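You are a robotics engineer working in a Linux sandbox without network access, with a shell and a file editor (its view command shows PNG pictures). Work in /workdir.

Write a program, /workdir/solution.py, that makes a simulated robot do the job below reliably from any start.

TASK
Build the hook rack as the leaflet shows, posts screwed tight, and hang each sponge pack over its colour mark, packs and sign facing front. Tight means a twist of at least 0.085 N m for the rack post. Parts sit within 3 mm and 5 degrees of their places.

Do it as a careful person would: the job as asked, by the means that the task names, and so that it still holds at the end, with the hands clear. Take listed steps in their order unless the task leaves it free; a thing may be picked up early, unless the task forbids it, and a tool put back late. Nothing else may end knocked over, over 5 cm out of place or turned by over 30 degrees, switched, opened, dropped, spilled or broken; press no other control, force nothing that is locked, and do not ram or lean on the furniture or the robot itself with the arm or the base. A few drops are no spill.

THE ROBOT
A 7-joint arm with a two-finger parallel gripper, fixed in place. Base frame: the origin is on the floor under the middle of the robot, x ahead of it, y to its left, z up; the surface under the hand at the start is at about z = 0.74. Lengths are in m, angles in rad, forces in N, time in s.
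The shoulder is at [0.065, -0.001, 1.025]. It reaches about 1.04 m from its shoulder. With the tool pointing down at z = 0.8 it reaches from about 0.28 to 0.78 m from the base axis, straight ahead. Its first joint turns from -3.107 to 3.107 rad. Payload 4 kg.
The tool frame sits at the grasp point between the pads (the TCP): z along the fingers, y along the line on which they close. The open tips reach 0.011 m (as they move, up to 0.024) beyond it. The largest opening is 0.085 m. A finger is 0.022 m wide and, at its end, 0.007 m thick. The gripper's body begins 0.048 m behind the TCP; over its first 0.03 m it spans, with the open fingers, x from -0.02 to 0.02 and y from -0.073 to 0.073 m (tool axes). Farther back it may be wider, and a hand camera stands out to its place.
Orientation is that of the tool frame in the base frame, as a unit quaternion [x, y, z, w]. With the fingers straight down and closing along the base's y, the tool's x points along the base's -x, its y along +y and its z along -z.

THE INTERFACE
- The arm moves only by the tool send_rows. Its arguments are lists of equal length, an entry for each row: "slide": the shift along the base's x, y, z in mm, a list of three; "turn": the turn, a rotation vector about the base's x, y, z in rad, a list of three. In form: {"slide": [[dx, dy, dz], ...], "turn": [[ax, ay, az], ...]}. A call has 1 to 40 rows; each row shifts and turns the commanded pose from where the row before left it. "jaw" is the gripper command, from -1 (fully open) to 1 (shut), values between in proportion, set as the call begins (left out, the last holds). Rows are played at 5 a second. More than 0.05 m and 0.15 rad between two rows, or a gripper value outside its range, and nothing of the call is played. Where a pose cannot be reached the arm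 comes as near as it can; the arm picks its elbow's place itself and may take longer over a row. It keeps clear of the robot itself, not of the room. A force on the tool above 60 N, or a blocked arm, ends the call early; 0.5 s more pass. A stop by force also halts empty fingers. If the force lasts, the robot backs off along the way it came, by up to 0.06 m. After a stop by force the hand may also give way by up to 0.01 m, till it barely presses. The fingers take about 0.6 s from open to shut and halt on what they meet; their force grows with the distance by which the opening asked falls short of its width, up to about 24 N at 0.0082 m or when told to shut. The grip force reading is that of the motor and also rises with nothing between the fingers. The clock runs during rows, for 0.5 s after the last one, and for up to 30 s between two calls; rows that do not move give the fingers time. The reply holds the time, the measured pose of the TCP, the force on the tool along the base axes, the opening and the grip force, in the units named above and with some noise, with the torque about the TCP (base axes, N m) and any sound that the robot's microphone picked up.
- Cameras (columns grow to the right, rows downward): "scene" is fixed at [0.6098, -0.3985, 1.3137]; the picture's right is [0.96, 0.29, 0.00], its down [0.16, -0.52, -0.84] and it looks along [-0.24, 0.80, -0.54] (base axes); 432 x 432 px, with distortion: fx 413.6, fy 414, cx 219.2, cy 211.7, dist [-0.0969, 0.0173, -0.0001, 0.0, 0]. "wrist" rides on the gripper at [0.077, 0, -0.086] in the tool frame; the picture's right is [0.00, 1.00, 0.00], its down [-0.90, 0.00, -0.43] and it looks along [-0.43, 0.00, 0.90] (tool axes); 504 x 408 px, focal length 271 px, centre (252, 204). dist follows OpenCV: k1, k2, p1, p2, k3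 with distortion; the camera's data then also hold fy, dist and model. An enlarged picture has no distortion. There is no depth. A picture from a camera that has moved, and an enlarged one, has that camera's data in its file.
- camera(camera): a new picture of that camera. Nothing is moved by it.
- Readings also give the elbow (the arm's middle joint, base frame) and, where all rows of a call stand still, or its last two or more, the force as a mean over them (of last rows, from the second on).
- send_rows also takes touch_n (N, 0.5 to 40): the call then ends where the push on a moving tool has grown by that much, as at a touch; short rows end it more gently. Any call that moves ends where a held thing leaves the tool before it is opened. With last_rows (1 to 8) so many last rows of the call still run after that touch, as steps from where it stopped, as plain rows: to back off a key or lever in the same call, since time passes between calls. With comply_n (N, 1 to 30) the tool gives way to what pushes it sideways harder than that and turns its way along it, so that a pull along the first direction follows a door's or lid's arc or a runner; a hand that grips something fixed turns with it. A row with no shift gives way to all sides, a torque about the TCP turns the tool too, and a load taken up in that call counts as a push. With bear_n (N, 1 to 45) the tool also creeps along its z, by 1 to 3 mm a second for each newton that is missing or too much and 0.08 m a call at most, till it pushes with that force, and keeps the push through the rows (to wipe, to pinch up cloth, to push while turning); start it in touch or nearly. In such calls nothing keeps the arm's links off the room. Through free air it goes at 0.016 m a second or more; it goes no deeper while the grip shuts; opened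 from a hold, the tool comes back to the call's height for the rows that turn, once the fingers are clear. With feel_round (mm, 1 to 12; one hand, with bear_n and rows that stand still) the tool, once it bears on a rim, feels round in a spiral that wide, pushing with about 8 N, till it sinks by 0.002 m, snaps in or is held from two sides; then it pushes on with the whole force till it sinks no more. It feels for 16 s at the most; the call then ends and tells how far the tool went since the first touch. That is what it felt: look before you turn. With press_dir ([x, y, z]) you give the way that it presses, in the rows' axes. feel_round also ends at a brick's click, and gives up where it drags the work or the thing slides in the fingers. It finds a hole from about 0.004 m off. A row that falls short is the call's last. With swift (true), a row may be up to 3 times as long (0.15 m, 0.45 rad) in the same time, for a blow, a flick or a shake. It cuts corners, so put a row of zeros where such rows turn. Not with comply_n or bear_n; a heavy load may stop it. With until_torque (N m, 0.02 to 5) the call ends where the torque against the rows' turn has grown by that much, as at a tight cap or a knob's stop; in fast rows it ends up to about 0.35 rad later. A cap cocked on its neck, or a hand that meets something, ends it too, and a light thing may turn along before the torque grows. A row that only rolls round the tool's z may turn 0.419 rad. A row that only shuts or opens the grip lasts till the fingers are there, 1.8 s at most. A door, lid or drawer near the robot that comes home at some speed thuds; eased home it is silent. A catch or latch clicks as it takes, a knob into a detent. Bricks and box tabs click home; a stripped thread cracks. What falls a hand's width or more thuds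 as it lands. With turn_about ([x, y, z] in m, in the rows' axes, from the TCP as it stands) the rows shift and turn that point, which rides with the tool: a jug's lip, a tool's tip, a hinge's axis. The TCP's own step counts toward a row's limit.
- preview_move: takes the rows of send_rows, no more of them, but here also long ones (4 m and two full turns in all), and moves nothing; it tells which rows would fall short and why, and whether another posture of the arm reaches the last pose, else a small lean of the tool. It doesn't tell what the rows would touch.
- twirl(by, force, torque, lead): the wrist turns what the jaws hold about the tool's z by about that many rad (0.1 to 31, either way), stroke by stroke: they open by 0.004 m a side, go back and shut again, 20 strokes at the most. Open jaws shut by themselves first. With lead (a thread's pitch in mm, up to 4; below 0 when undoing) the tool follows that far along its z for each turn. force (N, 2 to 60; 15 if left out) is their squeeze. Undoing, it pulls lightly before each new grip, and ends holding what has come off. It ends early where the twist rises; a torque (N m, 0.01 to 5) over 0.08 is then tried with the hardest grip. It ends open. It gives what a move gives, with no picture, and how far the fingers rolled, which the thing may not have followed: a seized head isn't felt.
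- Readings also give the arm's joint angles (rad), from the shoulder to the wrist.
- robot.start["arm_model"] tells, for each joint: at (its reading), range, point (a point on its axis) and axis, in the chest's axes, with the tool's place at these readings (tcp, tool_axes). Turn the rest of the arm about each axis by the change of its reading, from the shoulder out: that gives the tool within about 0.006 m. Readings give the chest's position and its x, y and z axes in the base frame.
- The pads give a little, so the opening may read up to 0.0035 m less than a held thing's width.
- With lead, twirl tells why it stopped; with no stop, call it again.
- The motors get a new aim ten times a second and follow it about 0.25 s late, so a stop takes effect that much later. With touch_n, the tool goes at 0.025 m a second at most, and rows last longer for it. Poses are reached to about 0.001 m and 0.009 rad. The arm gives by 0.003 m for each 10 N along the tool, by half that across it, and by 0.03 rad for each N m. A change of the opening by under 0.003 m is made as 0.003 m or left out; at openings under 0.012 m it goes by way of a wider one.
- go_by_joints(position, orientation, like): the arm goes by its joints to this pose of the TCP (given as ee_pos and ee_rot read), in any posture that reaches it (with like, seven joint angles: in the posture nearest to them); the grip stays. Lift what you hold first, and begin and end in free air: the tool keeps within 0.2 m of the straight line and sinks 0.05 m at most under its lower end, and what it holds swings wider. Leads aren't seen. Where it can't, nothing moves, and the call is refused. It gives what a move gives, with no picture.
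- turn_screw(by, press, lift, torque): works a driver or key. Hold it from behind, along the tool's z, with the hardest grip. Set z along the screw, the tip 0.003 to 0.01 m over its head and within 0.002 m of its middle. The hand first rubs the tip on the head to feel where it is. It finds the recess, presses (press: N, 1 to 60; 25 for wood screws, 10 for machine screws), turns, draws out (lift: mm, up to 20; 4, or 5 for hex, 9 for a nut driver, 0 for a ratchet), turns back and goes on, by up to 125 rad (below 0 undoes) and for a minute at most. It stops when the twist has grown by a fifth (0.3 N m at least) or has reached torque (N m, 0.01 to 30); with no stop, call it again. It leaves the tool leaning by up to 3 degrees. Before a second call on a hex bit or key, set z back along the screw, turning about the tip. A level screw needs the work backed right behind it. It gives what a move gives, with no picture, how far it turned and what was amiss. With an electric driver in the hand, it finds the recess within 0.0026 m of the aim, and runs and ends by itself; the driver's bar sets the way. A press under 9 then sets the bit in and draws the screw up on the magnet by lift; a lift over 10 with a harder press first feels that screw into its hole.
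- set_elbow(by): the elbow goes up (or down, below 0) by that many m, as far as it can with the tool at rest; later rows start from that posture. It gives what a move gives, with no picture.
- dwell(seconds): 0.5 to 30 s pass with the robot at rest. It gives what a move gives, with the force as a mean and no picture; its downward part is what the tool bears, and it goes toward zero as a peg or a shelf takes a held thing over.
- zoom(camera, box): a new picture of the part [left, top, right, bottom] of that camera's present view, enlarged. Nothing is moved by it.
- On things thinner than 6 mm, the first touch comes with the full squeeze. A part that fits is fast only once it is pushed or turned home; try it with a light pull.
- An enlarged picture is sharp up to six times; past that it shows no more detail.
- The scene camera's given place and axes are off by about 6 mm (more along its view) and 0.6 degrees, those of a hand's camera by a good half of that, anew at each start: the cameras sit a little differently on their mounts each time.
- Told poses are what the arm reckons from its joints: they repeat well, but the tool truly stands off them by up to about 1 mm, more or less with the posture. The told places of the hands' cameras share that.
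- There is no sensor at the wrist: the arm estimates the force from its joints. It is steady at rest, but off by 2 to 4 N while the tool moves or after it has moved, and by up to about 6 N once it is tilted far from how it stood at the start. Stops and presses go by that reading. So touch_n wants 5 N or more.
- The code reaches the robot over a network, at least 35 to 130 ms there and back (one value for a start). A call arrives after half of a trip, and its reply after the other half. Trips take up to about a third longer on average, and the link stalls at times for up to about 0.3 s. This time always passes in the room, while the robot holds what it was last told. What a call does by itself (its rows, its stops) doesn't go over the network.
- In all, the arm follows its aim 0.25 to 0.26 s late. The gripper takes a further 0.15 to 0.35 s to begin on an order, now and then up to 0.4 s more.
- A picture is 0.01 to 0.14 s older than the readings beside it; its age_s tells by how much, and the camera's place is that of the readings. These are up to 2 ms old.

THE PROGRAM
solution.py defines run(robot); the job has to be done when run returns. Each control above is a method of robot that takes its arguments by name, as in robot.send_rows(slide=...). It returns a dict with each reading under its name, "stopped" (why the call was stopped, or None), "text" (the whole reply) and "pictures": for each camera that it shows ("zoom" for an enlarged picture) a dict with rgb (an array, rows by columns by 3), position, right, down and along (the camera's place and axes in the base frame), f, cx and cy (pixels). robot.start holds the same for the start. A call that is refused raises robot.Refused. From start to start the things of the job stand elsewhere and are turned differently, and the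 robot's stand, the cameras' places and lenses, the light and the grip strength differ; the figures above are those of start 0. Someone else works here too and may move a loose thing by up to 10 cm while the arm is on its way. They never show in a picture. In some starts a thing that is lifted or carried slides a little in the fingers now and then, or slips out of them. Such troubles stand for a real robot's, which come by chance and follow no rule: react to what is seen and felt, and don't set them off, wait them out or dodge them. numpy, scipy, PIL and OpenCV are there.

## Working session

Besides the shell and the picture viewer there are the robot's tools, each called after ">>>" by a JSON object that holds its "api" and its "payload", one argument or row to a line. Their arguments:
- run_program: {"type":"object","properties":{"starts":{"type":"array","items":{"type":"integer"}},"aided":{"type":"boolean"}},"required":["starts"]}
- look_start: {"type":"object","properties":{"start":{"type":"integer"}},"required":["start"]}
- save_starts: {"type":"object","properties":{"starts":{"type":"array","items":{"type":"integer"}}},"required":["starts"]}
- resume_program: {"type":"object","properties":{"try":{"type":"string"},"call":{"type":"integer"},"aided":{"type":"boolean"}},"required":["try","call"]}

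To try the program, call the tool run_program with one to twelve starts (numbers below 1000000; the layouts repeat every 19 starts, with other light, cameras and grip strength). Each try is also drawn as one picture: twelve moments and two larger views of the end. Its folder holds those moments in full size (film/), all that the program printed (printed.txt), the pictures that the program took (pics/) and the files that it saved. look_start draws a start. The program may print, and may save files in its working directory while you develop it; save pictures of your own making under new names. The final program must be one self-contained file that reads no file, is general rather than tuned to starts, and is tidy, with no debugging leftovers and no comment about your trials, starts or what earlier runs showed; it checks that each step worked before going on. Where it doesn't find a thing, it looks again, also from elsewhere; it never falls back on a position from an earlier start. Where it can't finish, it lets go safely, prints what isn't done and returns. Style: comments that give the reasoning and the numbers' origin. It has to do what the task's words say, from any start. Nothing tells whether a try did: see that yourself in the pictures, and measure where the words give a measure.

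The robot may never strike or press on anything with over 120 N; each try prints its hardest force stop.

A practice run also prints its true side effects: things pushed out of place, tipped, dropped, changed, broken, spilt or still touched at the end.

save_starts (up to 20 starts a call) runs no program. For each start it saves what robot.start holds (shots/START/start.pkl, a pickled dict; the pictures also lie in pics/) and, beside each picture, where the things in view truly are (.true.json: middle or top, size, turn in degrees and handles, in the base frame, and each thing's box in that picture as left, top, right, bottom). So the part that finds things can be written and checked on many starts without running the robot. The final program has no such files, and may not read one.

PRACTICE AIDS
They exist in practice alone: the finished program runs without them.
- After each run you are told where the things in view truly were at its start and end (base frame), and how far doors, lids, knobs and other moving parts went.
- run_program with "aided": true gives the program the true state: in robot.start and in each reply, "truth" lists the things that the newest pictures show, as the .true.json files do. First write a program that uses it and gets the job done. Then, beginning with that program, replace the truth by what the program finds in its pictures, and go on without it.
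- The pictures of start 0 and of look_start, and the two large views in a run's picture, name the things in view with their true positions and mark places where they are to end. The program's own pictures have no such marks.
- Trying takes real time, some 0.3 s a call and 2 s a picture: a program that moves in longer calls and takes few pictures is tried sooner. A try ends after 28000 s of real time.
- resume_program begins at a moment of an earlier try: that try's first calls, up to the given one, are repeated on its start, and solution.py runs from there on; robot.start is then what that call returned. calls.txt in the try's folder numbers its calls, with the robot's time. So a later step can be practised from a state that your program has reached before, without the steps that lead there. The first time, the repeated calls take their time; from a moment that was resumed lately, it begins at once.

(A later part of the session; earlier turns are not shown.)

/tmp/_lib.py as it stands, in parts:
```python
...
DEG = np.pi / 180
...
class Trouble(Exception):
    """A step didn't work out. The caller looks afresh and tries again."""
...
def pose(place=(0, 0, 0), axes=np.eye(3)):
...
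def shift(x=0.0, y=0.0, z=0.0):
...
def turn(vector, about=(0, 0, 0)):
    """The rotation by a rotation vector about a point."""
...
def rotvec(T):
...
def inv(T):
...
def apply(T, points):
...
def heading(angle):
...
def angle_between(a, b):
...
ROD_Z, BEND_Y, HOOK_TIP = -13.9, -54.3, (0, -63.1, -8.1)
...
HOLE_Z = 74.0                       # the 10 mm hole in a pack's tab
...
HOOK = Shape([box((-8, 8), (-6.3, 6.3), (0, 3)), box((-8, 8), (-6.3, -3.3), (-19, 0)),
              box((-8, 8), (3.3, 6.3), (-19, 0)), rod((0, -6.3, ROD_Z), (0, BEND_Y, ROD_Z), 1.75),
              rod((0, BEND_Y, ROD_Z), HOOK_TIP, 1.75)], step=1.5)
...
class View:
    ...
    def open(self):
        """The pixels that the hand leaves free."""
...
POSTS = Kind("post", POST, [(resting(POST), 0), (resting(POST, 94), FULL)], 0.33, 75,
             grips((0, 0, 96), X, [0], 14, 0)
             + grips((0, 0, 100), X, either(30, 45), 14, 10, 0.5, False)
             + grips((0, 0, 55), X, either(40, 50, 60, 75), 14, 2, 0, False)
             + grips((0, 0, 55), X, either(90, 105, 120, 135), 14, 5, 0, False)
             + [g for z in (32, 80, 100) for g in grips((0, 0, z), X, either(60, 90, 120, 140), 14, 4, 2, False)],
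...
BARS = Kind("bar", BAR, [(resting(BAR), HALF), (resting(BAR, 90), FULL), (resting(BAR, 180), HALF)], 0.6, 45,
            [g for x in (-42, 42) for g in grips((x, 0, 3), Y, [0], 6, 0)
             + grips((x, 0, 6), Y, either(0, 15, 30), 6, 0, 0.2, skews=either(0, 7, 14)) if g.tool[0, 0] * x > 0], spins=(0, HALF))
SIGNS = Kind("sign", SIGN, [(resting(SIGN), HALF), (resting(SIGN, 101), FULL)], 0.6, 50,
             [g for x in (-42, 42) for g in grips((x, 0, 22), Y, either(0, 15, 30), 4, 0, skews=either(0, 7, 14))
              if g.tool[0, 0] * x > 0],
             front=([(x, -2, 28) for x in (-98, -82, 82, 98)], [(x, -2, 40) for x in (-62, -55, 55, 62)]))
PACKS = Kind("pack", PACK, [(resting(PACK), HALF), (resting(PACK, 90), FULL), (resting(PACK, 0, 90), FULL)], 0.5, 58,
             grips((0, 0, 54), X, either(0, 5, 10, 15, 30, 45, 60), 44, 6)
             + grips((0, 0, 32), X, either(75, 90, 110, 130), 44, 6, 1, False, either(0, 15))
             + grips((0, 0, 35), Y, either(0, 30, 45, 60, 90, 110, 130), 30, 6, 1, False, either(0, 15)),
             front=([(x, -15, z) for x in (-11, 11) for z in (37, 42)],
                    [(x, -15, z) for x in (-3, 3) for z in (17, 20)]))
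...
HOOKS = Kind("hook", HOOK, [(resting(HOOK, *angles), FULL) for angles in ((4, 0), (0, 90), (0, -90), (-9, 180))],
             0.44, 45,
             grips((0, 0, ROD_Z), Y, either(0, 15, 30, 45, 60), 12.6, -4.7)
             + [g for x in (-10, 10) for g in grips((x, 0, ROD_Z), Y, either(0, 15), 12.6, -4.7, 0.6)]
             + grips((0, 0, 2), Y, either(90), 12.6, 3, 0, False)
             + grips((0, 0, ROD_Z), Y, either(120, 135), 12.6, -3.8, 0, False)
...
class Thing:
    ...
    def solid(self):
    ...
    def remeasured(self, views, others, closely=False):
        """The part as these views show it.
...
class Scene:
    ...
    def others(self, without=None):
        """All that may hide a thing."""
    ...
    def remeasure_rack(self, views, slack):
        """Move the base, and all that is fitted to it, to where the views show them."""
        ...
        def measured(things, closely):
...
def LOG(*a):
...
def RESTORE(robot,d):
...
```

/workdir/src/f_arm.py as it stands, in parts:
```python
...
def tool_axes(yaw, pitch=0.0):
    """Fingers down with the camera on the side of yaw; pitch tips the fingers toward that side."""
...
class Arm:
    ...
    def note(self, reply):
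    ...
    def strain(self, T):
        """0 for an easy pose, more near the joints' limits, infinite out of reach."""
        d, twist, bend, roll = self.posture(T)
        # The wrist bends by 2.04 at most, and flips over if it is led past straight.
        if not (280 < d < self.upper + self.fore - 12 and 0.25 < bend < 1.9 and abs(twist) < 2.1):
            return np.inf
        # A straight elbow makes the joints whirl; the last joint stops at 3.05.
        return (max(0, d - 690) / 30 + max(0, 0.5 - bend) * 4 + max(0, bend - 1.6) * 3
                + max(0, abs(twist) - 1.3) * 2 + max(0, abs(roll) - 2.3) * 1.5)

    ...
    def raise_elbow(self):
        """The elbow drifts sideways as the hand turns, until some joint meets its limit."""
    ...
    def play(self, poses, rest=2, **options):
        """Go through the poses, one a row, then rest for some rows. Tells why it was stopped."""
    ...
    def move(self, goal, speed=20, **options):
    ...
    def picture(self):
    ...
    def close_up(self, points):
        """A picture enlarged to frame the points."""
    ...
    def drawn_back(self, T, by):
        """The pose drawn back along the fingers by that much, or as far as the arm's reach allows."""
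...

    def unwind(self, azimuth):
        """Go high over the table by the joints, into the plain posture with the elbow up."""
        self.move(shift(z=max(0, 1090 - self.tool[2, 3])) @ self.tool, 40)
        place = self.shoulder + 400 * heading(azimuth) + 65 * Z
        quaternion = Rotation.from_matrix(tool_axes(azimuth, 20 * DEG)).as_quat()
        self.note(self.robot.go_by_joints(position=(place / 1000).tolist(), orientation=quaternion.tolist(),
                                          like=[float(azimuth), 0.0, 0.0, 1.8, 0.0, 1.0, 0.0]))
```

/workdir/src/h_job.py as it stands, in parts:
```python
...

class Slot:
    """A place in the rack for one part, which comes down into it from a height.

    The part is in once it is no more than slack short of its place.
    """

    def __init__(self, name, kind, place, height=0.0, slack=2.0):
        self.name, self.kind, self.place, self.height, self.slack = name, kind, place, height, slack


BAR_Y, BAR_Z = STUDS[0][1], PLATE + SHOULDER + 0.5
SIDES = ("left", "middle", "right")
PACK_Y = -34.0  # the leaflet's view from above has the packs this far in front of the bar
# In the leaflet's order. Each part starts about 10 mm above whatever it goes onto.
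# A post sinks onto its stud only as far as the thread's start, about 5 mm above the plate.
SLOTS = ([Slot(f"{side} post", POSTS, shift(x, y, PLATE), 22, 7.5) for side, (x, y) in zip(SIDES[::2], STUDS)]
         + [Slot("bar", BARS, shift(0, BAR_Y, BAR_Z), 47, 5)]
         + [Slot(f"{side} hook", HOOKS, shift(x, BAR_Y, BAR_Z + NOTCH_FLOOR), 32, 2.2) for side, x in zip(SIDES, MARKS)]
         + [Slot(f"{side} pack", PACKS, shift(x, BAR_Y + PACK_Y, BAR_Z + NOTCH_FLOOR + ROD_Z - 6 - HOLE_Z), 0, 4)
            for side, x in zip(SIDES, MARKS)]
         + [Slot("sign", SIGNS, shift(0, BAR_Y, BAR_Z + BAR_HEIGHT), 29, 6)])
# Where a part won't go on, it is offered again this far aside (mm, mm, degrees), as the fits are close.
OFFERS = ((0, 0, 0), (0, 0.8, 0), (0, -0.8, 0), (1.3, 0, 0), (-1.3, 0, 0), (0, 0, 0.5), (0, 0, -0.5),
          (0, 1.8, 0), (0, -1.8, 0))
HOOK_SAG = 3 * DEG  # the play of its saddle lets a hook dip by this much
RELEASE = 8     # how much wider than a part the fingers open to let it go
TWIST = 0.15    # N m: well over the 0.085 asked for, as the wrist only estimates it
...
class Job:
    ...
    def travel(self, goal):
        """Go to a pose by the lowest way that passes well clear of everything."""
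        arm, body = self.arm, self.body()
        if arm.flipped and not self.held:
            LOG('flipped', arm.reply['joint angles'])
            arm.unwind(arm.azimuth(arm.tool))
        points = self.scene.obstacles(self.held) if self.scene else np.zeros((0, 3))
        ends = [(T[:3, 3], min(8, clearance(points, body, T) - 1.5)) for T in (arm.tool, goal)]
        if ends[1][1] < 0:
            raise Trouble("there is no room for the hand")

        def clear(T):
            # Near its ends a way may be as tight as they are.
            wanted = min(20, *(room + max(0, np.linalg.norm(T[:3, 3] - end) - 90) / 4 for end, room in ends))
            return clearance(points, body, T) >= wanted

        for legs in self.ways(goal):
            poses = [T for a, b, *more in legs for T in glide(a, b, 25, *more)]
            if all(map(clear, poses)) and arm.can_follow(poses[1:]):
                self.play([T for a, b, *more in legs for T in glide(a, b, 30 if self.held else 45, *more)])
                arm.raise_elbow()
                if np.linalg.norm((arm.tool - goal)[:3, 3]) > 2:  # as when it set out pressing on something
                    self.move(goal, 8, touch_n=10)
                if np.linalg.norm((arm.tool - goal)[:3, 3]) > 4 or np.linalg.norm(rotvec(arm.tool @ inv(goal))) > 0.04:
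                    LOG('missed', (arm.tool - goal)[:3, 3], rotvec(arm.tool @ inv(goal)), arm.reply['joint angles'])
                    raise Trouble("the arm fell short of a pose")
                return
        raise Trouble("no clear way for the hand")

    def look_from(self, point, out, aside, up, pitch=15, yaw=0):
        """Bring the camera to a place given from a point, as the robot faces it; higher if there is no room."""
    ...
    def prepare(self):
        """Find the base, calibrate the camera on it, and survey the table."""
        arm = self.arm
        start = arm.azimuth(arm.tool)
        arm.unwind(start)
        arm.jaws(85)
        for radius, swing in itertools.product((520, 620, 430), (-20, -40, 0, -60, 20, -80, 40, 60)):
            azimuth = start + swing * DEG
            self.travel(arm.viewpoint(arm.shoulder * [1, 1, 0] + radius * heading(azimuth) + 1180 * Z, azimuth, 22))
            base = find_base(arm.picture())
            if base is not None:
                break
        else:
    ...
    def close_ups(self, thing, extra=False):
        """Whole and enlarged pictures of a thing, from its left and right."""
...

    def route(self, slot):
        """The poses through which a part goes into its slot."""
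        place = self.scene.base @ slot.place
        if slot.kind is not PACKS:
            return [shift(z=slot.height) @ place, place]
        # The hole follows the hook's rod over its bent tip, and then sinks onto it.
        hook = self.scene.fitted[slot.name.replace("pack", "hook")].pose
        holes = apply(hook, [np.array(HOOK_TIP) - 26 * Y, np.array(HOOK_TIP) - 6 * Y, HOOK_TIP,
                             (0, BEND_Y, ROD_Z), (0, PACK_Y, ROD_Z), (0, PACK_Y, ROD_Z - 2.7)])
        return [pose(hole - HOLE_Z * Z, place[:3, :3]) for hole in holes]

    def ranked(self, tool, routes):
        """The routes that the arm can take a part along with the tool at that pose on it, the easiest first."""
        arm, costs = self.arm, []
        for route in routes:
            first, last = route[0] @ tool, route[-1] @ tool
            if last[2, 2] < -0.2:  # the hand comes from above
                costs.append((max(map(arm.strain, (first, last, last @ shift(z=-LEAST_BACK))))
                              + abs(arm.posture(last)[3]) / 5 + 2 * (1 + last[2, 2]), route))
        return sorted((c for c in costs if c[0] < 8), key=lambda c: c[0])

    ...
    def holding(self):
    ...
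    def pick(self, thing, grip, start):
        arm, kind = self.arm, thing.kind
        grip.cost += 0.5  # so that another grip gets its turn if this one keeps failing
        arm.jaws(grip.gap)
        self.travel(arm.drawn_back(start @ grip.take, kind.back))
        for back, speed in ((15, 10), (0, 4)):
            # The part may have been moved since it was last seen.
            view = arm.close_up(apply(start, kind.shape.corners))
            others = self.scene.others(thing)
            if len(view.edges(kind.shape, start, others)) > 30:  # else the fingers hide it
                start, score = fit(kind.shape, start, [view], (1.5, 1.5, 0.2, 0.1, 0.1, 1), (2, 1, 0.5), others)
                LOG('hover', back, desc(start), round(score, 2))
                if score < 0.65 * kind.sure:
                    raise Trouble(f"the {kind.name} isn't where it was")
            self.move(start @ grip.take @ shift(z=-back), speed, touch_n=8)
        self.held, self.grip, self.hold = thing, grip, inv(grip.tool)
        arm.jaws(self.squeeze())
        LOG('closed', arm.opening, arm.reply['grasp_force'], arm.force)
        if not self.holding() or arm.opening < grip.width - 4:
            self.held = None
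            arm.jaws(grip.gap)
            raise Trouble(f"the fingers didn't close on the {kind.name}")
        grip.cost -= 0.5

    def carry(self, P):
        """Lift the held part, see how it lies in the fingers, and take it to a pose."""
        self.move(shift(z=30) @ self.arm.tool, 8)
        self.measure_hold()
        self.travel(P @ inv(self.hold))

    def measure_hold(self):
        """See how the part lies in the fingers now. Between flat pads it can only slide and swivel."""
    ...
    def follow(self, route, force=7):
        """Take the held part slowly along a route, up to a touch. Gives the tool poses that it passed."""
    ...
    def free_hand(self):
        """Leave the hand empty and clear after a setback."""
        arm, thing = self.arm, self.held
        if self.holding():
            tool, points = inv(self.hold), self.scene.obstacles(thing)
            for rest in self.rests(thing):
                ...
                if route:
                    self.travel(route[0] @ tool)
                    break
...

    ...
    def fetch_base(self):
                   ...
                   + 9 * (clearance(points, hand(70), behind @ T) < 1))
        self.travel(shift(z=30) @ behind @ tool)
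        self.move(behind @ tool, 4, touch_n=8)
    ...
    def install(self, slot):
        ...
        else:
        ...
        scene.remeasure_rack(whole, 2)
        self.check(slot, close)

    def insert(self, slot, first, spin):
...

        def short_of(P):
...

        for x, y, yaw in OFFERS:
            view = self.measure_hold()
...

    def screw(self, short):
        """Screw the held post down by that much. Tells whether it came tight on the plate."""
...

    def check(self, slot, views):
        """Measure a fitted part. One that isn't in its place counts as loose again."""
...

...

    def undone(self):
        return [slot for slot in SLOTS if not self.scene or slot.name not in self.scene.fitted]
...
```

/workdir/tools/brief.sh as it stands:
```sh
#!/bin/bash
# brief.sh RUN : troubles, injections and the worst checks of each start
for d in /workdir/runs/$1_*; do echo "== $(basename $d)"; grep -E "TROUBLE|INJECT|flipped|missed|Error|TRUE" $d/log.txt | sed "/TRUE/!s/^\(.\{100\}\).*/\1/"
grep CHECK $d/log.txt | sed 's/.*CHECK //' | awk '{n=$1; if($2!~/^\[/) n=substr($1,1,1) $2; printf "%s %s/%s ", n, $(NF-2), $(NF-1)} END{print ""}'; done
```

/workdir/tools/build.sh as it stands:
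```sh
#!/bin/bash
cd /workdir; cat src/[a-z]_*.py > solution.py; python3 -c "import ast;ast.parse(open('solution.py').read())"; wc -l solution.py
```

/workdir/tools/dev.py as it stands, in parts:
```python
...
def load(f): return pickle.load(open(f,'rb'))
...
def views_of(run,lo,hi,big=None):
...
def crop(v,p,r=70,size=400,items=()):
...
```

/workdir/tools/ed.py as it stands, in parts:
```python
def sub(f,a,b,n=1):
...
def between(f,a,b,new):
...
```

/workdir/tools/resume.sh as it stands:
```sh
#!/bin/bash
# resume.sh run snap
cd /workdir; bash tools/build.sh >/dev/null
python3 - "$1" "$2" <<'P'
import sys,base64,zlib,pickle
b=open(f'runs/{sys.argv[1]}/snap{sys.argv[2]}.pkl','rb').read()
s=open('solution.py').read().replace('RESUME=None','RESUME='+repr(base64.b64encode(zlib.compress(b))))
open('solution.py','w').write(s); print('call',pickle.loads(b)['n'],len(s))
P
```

```bash
cd /workdir && grep -E "CHECK .* hook" runs/017_start1/log.txt | head -3; sed -n 140,146p runs/017_start1/log.txt | cut -c1-170; cat > /tmp/a.py <<'E'
exec(open('/workdir/tools/dev.py').read())
job=RESTORE(None,load('/workdir/runs/017_start1/snap8_1.pkl'))
s=job.scene
hook=s.fitted['right hook'].pose
ims=[]
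for v in views_of('017_start1',383,406):
    if v.n in (383,386,396,401,406):
        ims.append(crop(v,apply(hook,HOOK_TIP),r=90,size=400,items=[(HOOK,hook)]))
cv2.imwrite('/workdir/view/a.png',np.hstack(ims[:4]))
E
python3 /tmp/a.py
```

```text
[220] CHECK left hook [-0.35 -0.06 -0.18] [0.53 0.18 0.13] 0.4 0.7 605.3
[249] CHECK middle hook [-0.81  0.15  0.36] [0.4  0.69 0.36] 0.9 0.66 655.4
[278] CHECK right hook [-0.2   0.18  0.49] [0.36 0.37 0.35] 0.6 0.69 705.1
[354] hold [-1.02  0.09  0.52] [-0.78  0.06  0.32] 0.78
[355] rack [0.08 0.11 0.11] -0.01 0.61
[357] hold [-1.04  0.13  0.79] [-0.77  0.17  0.36] 0.78
[357] short 0.84 0.68 [ 0.8 -1.6 -0.1]
[366] rack [-0.1  -0.28 -0.18] 0.07 0.6
[366] CHECK middle pack [-0.72  1.52 -0.44] [ 0.44 -0.17 -0.67] 1.7 0.7 856.6
[366] SNAP 8 1 time 856.6
```

View /workdir/view/a.png

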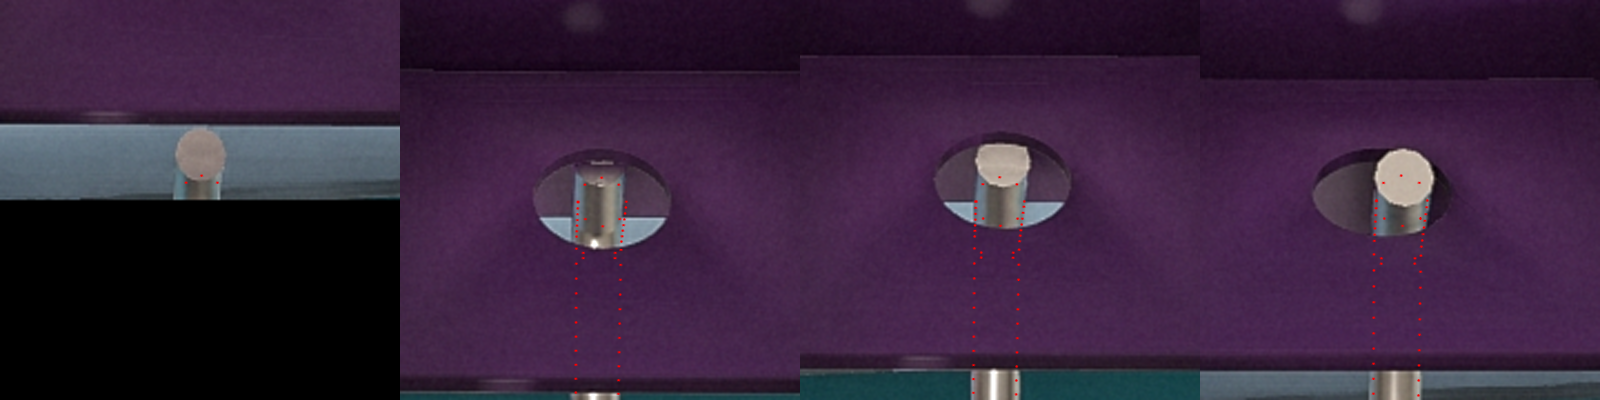

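```bash
cd /workdir && cat > /tmp/e.py <<'E'
exec(open('/workdir/tools/ed.py').read())
A='src/f_arm.py'; H='src/h_job.py'
sub(A,'''        # The wrist bends by 2.04 at most, and flips over if it is led past straight.
        if not (280 < d <''','''        # The elbow bends by 2.3 at most, the wrist by 2.04, and the wrist flips over if it is led past straight.
        if not (320 < d <''')
sub(A,'''return (max(0, d - 690) / 30 + max''','''return (max(0, d - 690, 370 - d) / 30 + max''')
between(A,'    def unwind(self, azimuth):','ZZZZ','') if False else None
s=open(A).read(); i=s.index('    def unwind(self, azimuth):')
s=s[:i]+'''    def unwind(self):
        """Go high over the table by the joints, into the plain posture with the elbow up."""
        self.move(shift(z=max(0, 1090 - self.tool[2, 3])) @ self.tool, 40)
        azimuth = self.azimuth(self.tool)
        for radius in (430, 560):
            T = pose(self.shoulder + radius * heading(azimuth) + 65 * Z, tool_axes(azimuth, 15 * DEG))
            try:
                return self.note(self.robot.go_by_joints(position=(T[:3, 3] / 1000).tolist(),
                                                         orientation=Rotation.from_matrix(T[:3, :3]).as_quat().tolist(),
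                                                         like=[float(azimuth), 0.0, 0.0, 1.8, 0.0, 1.0, 0.0]))
            except self.robot.Refused:  # further out the joints have more room
                self.move(pose(150 * heading(azimuth)) @ self.tool, 40)
                self.raise_elbow()
        raise Trouble("the arm can't find back to its plain posture")
'''
open(A,'w').write(s)
sub(H,'arm.unwind(arm.azimuth(arm.tool))','arm.unwind()')
sub(H,'arm.unwind(start)','arm.unwind()')

# slots and offers
between(H,'class Slot:','BAR_Y, BAR_Z =','''class Slot:
    """A place in the rack for one part, which comes down into it from a height.

    The part is in once it is no more than slack short of its place.
    """

    def __init__(self, name, kind, place, height=0.0, slack=2.0):
        self.name, self.kind, self.place, self.height, self.slack = name, kind, place, height, slack
        self.offers = PACK_OFFERS if kind is PACKS else OFFERS


# Where a part won't go on, it is offered again this far aside (mm, mm, degrees), as the fits are close.
OFFERS = [shift(x, y) @ turn(Z * yaw * DEG) for x, y, yaw in (
    (0, 0, 0), (0, 0.8, 0), (0, -0.8, 0), (1.3, 0, 0), (-1.3, 0, 0), (0, 0, 0.5), (0, 0, -0.5), (0, 1.8, 0), (0, -1.8, 0))]
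# For a pack its hook is taken to dip and swivel by these degrees: earlier packs tip the bar by up to 3.
PACK_OFFERS = [turn((dip * DEG, 0, yaw * DEG)) for dip, yaw in ((1.2, 0), (3.2, 0), (-0.8, 0), (1.2, 2), (1.2, -2), (5, 0))]
''')
between(H,"# Where a part won't go on, it is offered again this far aside (mm, mm, degrees), as the fits are close.\nOFFERS = ((0","HOOK_SAG =",'')
between(H,'    def route(self, slot):','    def ranked(','''    def route(self, slot, offer=np.eye(4)):
        """The poses through which a part goes into its slot."""
        place = self.scene.base @ slot.place
        if slot.kind is not PACKS:
            return [shift(z=slot.height) @ place @ offer, place @ offer]
        # The hole follows the hook's rod over its bent tip, and then sinks onto it. The rod dips
        # under the pack, which takes it 1 mm toward the bar.
        hook = self.scene.fitted[slot.name.replace("pack", "hook")].pose @ offer
        holes = apply(hook, [np.array(HOOK_TIP) - 26 * Y, np.array(HOOK_TIP) - 6 * Y, HOOK_TIP,
                             (0, BEND_Y, ROD_Z), (0, PACK_Y - 1, ROD_Z), (0, PACK_Y - 1, ROD_Z - 2.7)])
        return [pose(hole - HOLE_Z * Z, place[:3, :3]) for hole in holes]

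''')
between(H,'        for x, y, yaw in OFFERS:','    def screw(','''        for offer in slot.offers:
            view = self.measure_hold()
            thing.pose = arm.tool @ self.hold
            self.scene.remeasure_rack([view, arm.picture()], 1)
            route = [P @ spin for P in self.route(slot, offer)[first:]]
            passed = self.follow(route)
            short = short_of(route[-1])
            LOG('short', round(short, 2), np.linalg.norm((arm.tool - route[-1] @ inv(self.hold))[:3, 3]).round(2), arm.force)
            # One that is on but rubs is pushed. Pressing on the rings also levels the bar on the posts' shoulders.
            if (slot.kind in (BARS, SIGNS) or short > slot.slack) and short < slot.height - 15 and self.holding():
                self.follow([shift(z=-3) @ route[-1]], PRESS)
                short = short_of(route[-1])
                LOG('pushed', round(short, 2), arm.force)
            if short < slot.slack and (slot.kind is not POSTS or self.screw(short)):
                return
            arm.play(passed[::-1])
        raise Trouble(f"the {slot.name} won't go on")

''')
sub(H,"RELEASE = 8 ","PRESS = 14      # N: with what a part is pushed home; the pads hold about twice that\nRELEASE = 8 ")
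between(H,'    def check(self, slot, views):','    def undone(','''    def in_place(self, slot, views, margin):
        """Whether the views show a fitted part in its place. Gives that, and the part as measured."""
        scene, thing = self.scene, self.scene.fitted[slot.name]
        place = scene.base @ slot.place @ turn(X * HOOK_SAG * (slot.kind is HOOKS))
        now = thing.remeasured(views, scene.others(thing), closely=True)
        off = now.middle - apply(place, slot.kind.middle)
        turned = (angle_between(now.pose[:3, 2], Z) if slot.kind is POSTS
                  else np.linalg.norm(rotvec(inv(place) @ now.pose)))
        D = inv(place) @ now.pose  #DBG
        LOG('CHECK', slot.name, off @ place[:3, :3], rotvec(D) / DEG, round(np.linalg.norm(off), 1), round(now.score, 2), self.arm.reply['time_s'])
        # A little inside the 3 mm and 5 degrees that are allowed. Heights are harder to measure from above.
        return (now.score > 0.8 * slot.kind.sure / margin and np.hypot(*off[:2]) < 2.6 * margin
                and abs(off[2]) < 3 * margin and turned < 4.4 * DEG * margin), now

    def check(self, slot, views, margin=1.0):
        """Measure a fitted part. If a second look also shows it out of place, it counts as loose again."""
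        scene, thing = self.scene, self.scene.fitted[slot.name]
        hangs = slot.kind in (HOOKS, PACKS)
        # The others have been felt to sit on their pins, whose play is finer than what pictures tell.
        margin = margin if hangs else 2.0
        good, now = self.in_place(slot, views, margin)
        if not good:
            good, now = self.in_place(slot, self.close_ups(thing, extra=True)[1], margin)
        if hangs or not good:
            thing.pose = now.pose
        if not good:
            scene.loose.append(scene.fitted.pop(slot.name))
        return good

    def inspect(self):
        """Look the finished rack over, as later steps may have upset earlier ones."""
        scene, views = self.scene, []
        middle = apply(scene.base, (0, 0, BAR_Z - 20))
        corners = np.vstack([thing.solid.corners for thing in scene.fitted.values()])
        for aside in (-110, 0, 110):
            self.look_from(middle, -90, aside, 230, 20)
            views.append(self.arm.close_up(corners))
        scene.remeasure_rack(views, 1)
        # The parts now hide each other, so they are measured less finely than when they were fitted.
        upset = [slot.name for slot in SLOTS if not self.check(slot, views, 1.25 if slot.kind is PACKS else 1.6)]
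        if upset:
            raise Trouble(f"no longer in place: {', '.join(upset)}")

''')
sub(H,'''        self.check(slot, close)
''','''        if not self.check(slot, close):
            raise Trouble(f"the {slot.name} isn't in its place")
''')
# viewpoints needn't be hit exactly
sub(H,'''                if np.linalg.norm((arm.tool - goal)[:3, 3]) > 2:  # as when it set out pressing on something
                    self.move(goal, 8, touch_n=10)
                if np.linalg.norm((arm.tool - goal)[:3, 3]) > 4 or np.linalg.norm(rotvec(arm.tool @ inv(goal))) > 0.04:
                    LOG('missed', (arm.tool - goal)[:3, 3], rotvec(arm.tool @ inv(goal)), arm.reply['joint angles'])
                    raise Trouble("the arm fell short of a pose")
                return
        raise Trouble("no clear way for the hand")
''','''                if np.linalg.norm((arm.tool - goal)[:3, 3]) > 30:  #DBG
                    LOG('missed', (arm.tool - goal)[:3, 3], rotvec(arm.tool @ inv(goal)), arm.reply['joint angles'])  #DBG
                return
        raise Trouble("no clear way for the hand")

    def reach(self, goal):
        """Travel to a pose that has to be met closely."""
        arm = self.arm
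        self.travel(goal)
        if np.linalg.norm((arm.tool - goal)[:3, 3]) > 2:  # as when it set out pressing on something
            self.move(goal, 8, touch_n=10)
        if np.linalg.norm((arm.tool - goal)[:3, 3]) > 4 or np.linalg.norm(rotvec(arm.tool @ inv(goal))) > 0.04:
            LOG('missed', (arm.tool - goal)[:3, 3], rotvec(arm.tool @ inv(goal)), arm.reply['joint angles'])
            raise Trouble("the arm fell short of a pose")
''')
sub(H,'self.travel(arm.drawn_back(start @ grip.take, kind.back))','self.reach(arm.drawn_back(start @ grip.take, kind.back))')
sub(H,'self.travel(P @ inv(self.hold))','self.reach(P @ inv(self.hold))')
sub(H,'self.travel(route[0] @ tool)','self.reach(route[0] @ tool)')
sub(H,'self.travel(shift(z=30) @ behind @ tool)','self.reach(shift(z=30) @ behind @ tool)')
E
python3 /tmp/e.py && sed -n 1,45p src/h_job.py && bash tools/resume.sh 017_start6 9; cat tools/ed.py; ls runs/017_start6/*.pkl | grep snap
```

```text
# ---------------------------------------------------------------- the job

class Slot:
    """A place in the rack for one part, which comes down into it from a height.

    The part is in once it is no more than slack short of its place.
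    """

    def __init__(self, name, kind, place, height=0.0, slack=2.0):
        self.name, self.kind, self.place, self.height, self.slack = name, kind, place, height, slack
        self.offers = PACK_OFFERS if kind is PACKS else OFFERS


# Where a part won't go on, it is offered again this far aside (mm, mm, degrees), as the fits are close.
OFFERS = [shift(x, y) @ turn(Z * yaw * DEG) for x, y, yaw in (
    (0, 0, 0), (0, 0.8, 0), (0, -0.8, 0), (1.3, 0, 0), (-1.3, 0, 0), (0, 0, 0.5), (0, 0, -0.5), (0, 1.8, 0), (0, -1.8, 0))]
# For a pack its hook is taken to dip and swivel by these degrees: earlier packs tip the bar by up to 3.
PACK_OFFERS = [turn((dip * DEG, 0, yaw * DEG)) for dip, yaw in ((1.2, 0), (3.2, 0), (-0.8, 0), (1.2, 2), (1.2, -2), (5, 0))]
BAR_Y, BAR_Z = STUDS[0][1], PLATE + SHOULDER + 0.5
SIDES = ("left", "middle", "right")
PACK_Y = -34.0  # the leaflet's view from above has the packs this far in front of the bar
# In the leaflet's order. Each part starts about 10 mm above whatever it goes onto.
# A post sinks onto its stud only as far as the thread's start, about 5 mm above the plate.
SLOTS = ([Slot(f"{side} post", POSTS, shift(x, y, PLATE), 22, 7.5) for side, (x, y) in zip(SIDES[::2], STUDS)]
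         + [Slot("bar", BARS, shift(0, BAR_Y, BAR_Z), 47, 5)]
         + [Slot(f"{side} hook", HOOKS, shift(x, BAR_Y, BAR_Z + NOTCH_FLOOR), 32, 2.2) for side, x in zip(SIDES, MARKS)]
         + [Slot(f"{side} pack", PACKS, shift(x, BAR_Y + PACK_Y, BAR_Z + NOTCH_FLOOR + ROD_Z - 6 - HOLE_Z), 0, 4)
            for side, x in zip(SIDES, MARKS)]
         + [Slot("sign", SIGNS, shift(0, BAR_Y, BAR_Z + BAR_HEIGHT), 29, 6)])
HOOK_SAG = 3 * DEG  # the play of its saddle lets a hook dip by this much
PRESS = 14      # N: with what a part is pushed home; the pads hold about twice that
RELEASE = 8     # how much wider than a part the fingers open to let it go
TWIST = 0.15    # N m: well over the 0.085 asked for, as the wrist only estimates it
REACH = 695     # how far from its first axis the arm can hold a post upright over a stud
SETBACKS = 25   # the job is given up after so many


class Job:
    def __init__(self, robot):
        self.robot, self.arm = robot, Arm(robot)
        self.scene, self.mark_colours, self.surveyed = None, None, False
        self.held, self.grip, self.hold = None, None, None  # the part, how it is held, its pose in the tool
        self.setbacks = 0
def sub(f,a,b,n=1):
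    f='/workdir/'+f; s=open(f).read(); assert s.count(a)>=1,(f,a); open(f,'w').write(s.replace(a,b,n))
def between(f,a,b,new):
    f='/workdir/'+f; s=open(f).read(); i=s.index(a); j=s.index(b,i); open(f,'w').write(s[:i]+new+s[j:])
runs/017_start6/snap0.pkl
runs/017_start6/snap1.pkl
runs/017_start6/snap1_1.pkl
runs/017_start6/snap2_1.pkl
runs/017_start6/snap3_1.pkl
runs/017_start6/snap4_1.pkl
runs/017_start6/snap5_1.pkl
runs/017_start6/snap6_1.pkl
runs/017_start6/snap7_1.pkl
runs/017_start6/snap8_1.pkl
runs/017_start6/snap99_1.pkl
runs/017_start6/snap9_1.pklTraceback (most recent call last):
  File "<stdin>", line 2, in <module>
FileNotFoundError: [Errno 2] No such file or directory: 'runs/017_start6/snap9.pkl'
```

```bash
cd /workdir && bash tools/resume.sh 017_start5 9; bash tools/brief.sh 017 | grep -A2 start5
```

```text
call 348 302034
== 017_start5
[387] TRUE bar[0,34,142]y0t3 hook[-70,6,136]y0t6 hook[0,6,136]y0t6 hook[70,6,136]y0t6 pack[-70,4,97]y0t1 pack[0,2,97]y0t1 pack[70,2,97]y0t1 sign[0,34,177]y0t3 post[-125,36,91]y-161t0 post[125,34,91]y-138t0
lpost 0.8/0.62 rpost 0.8/0.64 bar 0.3/0.76 lhook 0.8/0.71 mhook 0.9/0.74 rhook 0.8/0.69 lpack 1.1/0.75 mpack 0.9/0.74 rpack 0.7/0.72 sign 2.2/0.84 sign 3.1/0.8 rpack 1.1/0.69 mpack 0.6/0.71 lpack 1.6/0.68 rhook 1.2/0.57 mhook 1.2/0.62 lhook 0.9/0.62 bar 2.7/0.7 rpost 1.6/0.58 lpost 2.4/0.6 
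```

>>> {"api": "resume_program", "payload": {
  "try": "017_start5",
  "call": 348,
  "aided": true
}}

```text
start 5: the program ran to its end; ended at 890 s after 43 calls; force stops 0; side effects: none; picture: runs/018_start5/film.png
truly, at the start (base frame, m): hook rack base middle [0.465, 0.463, 0.751], turned -55.0 degrees; notched bar middle [0.494, 0.606, 0.749], turned -48.0 degrees; saddle hook middle [0.538, 0.224, 0.771], turned -19.0 degrees; saddle hook middle [0.581, 0.21, 0.771], turned -19.0 degrees; saddle hook middle [0.623, 0.196, 0.771], turned -19.0 degrees; pink sponge pack middle [0.25, 0.587, 0.785], turned -64.0 degrees; orange sponge pack middle [0.342, 0.674, 0.785], turned 152.0 degrees; purple sponge pack middle [0.176, 0.486, 0.785], turned -164.0 degrees; hook rack sign middle [0.388, 0.355, 0.766], turned -40.0 degrees; rack post middle [0.688, 0.347, 0.818], turned 100.0 degrees; rack post middle [0.69, 0.267, 0.818], turned 155.0 degrees; hook holder middle [0.588, 0.231, 0.76], turned -19.0 degrees; lip balm middle [0.714, 0.085, 0.773], turned -45.0 degrees; face cream jar middle [0.765, 0.136, 0.762], turned -45.0 degrees; roll-on perfume middle [0.813, 0.184, 0.78], turned -45.0 degrees; serum bottle middle [0.857, 0.228, 0.784], turned -45.0 degrees
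truly, at the end (base frame, m): hook rack base middle [0.465, 0.463, 0.751], turned -55.0 degrees; notched bar middle [0.494, 0.483, 0.882], turned -55.0 degrees; saddle hook middle [0.43, 0.524, 0.876], turned -55.0 degrees; saddle hook middle [0.47, 0.466, 0.876], turned -55.0 degrees; saddle hook middle [0.51, 0.409, 0.876], turned -55.0 degrees; pink sponge pack middle [0.428, 0.523, 0.837], turned -55.0 degrees; orange sponge pack middle [0.467, 0.464, 0.837], turned -55.0 degrees; purple sponge pack middle [0.507, 0.407, 0.837], turned -55.0 degrees; hook rack sign middle [0.493, 0.482, 0.917], turned -55.0 degrees; rack post middle [0.423, 0.586, 0.831], turned 144.0 degrees; rack post middle [0.565, 0.38, 0.831], turned 167.0 degrees; hook holder middle [0.587, 0.229, 0.76], turned -19.0 degrees
truly, parts that move: brown carton back wall turns from 90 (shut) to 0 (open) degrees: 178 at the start, 178 to 178 on the way, 178 at the end; brown carton back bottom flap turns from 90 (shut) to 0 (open) degrees: 0 at the start, 0 to 0 on the way, 0 at the end; brown carton back top flap turns from 90 (shut) to 0 (open) degrees: 0 at the start, 0 to 0 on the way, 0 at the end
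DONE
```

```bash
cd /workdir && cut -c1-200 runs/018_start5/log.txt | tail -32
```

```text
[350] SNAP 9 0 time 811.8
[356] close sign [387.1 355.1 739.4] yaw 139.8 z[ 0. -0.  1.] 0.82 [ 0.23  0.36 -1.28]
[358] plan sign True 0.63 (4, 20, array([ 0.,  0., -1.]), array([491.49,  -0.01,   0.7 ,  -1.43]), array([677.02,   0.  ,   1.44,  -1.74]))
[361] hover 15 [387.1 355.1 739.4] yaw -40.3 z[ 0.01 -0.    1.  ] 0.78
[363] hover 0 [386.6 354.9 739.4] yaw -40.2 z[ 0.01 -0.    1.  ] 0.75
[365] closed 3.9 32.9 [-0.3  0.3  0.7]
[367] hold [ 0.02  0.11 -0.35] [-0.34  0.21  0.  ] 0.77
[369] hold [-0.2   0.1  -0.64] [-0.12  0.87 -0.1 ] 0.77
[370] rack [-0.08 -0.11 -0.13] -0.06 0.68
[372] hold [-0.34 -0.   -1.35] [-0.04  1.53 -0.17] 0.79
[372] short 1.56 2.04 [-1.2  0.2  2.3]
[374] hold [-0.18  0.1  -2.48] [-0.04  1.01 -0.21] 0.78
[374] pushed 3.13 [-1.9  0.1  7.8]
[383] rack [ 0.14 -0.28 -0.34] 0.01 0.63
[383] CHECK sign [-0.   -0.94  1.28] [ 2.25 -0.08  0.04] 1.6 0.85 865.8
[389] rack [0.06 0.43 0.41] 0.05 0.68
[389] CHECK left post [ 0.25 -0.85  1.58] [ 0.62 -0.02 -0.44] 1.8 0.61 875.0
[389] CHECK right post [-0.11 -0.47  0.78] [ 0.35 -0.01 -0.49] 0.9 0.61 875.0
[389] CHECK bar [-0.05 -0.52  1.58] [ 2.39  0.14 -0.01] 1.7 0.72 875.0
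[389] CHECK left hook [-0.24 -0.47 -1.15] [1.91 1.56 0.4 ] 1.3 0.6 875.0
[389] CHECK middle hook [ 0.4  -0.84 -0.8 ] [ 2.8   0.03 -0.09] 1.2 0.6 875.0
[389] CHECK right hook [-0.29 -0.74 -1.01] [ 2.52 -0.37 -0.34] 1.3 0.55 875.0
[389] CHECK left pack [0.05 1.46 0.37] [ 1.18 -0.01  0.29] 1.5 0.71 875.0
[389] CHECK middle pack [0.6  0.47 0.06] [ 1.28 -0.01  0.53] 0.8 0.71 875.0
[389] CHECK right pack [-0.25  0.95  0.17] [ 0.98 -0.08  0.29] 1.0 0.68 875.0
[389] CHECK sign [ 0.3  -0.93  1.63] [ 1.28  0.29 -0.09] 1.9 0.81 875.0
[389] SNAP 99 0 time 875.0
[391] TRUE bar[0,35,142]y0t2 hook[-70,6,136]y0t6 hook[0,6,136]y0t6 hook[70,6,136]y0t6 pack[-70,4,97]y0t1 pack[0,2,97]y0t1 pack[70,2,97]y0t1 sign[0,34,177]y0t2 post[-125,36,91]y-161t0 post[125,34,91]y-
```

```bash
cd /workdir && python3 -c "
import cv2
a=cv2.imread('start0/pics/000_scene.png');print(a.shape)
cv2.imwrite('view/a.png',cv2.resize(a,None,fx=1.0,fy=1.0))"; ls start0/pics; ls view | head -30
```

```text
(432, 432, 3)
000_scene.json
000_scene.png
000_wrist.json
000_wrist.png
a.png
b.png
```

View /workdir/runs/018_start5/film.png

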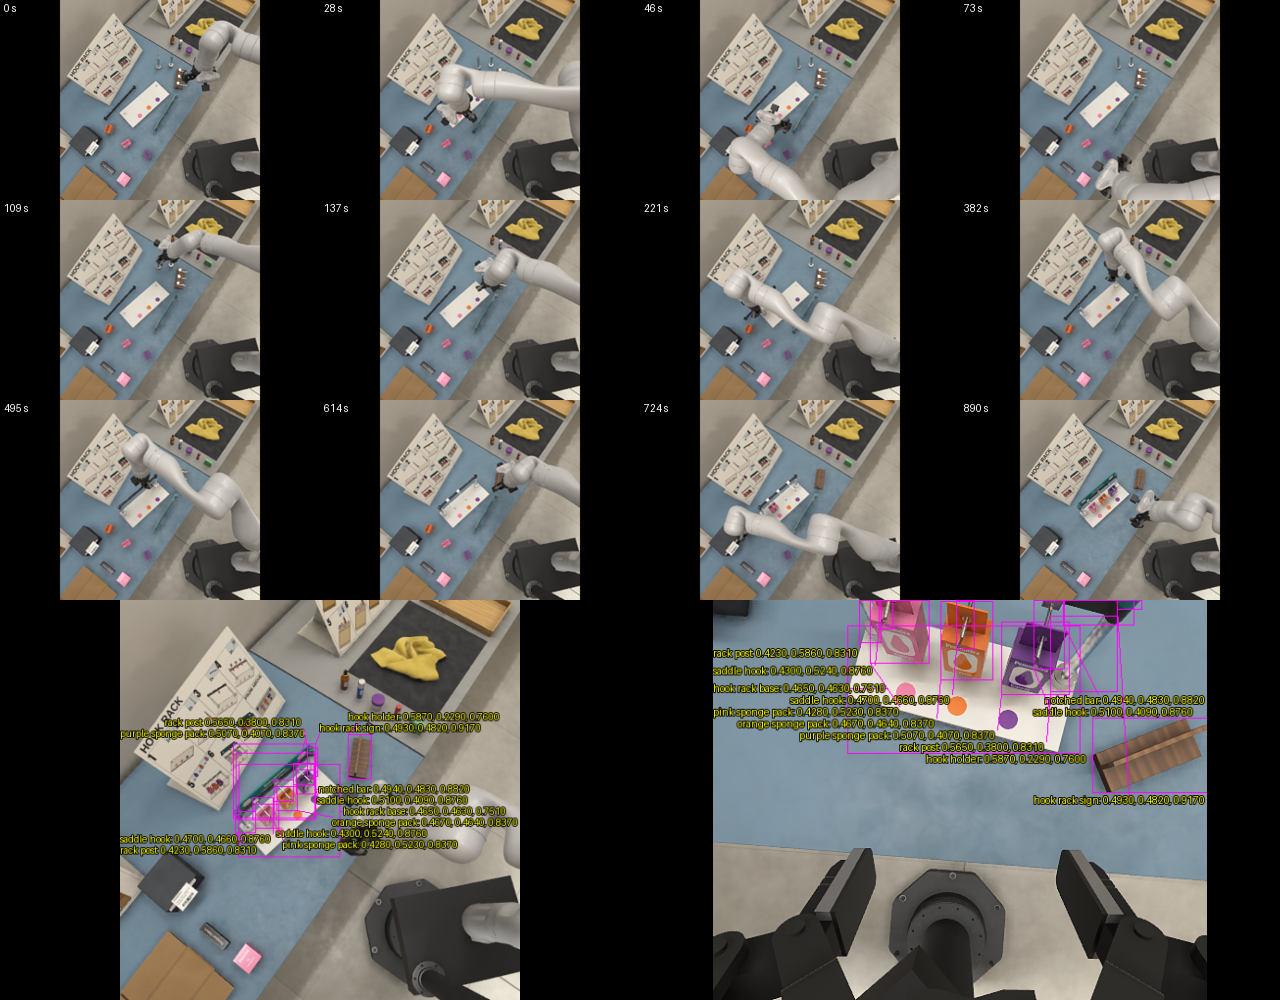

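```bash
cd /workdir && bash tools/build.sh
```

```text
1872 solution.py
```

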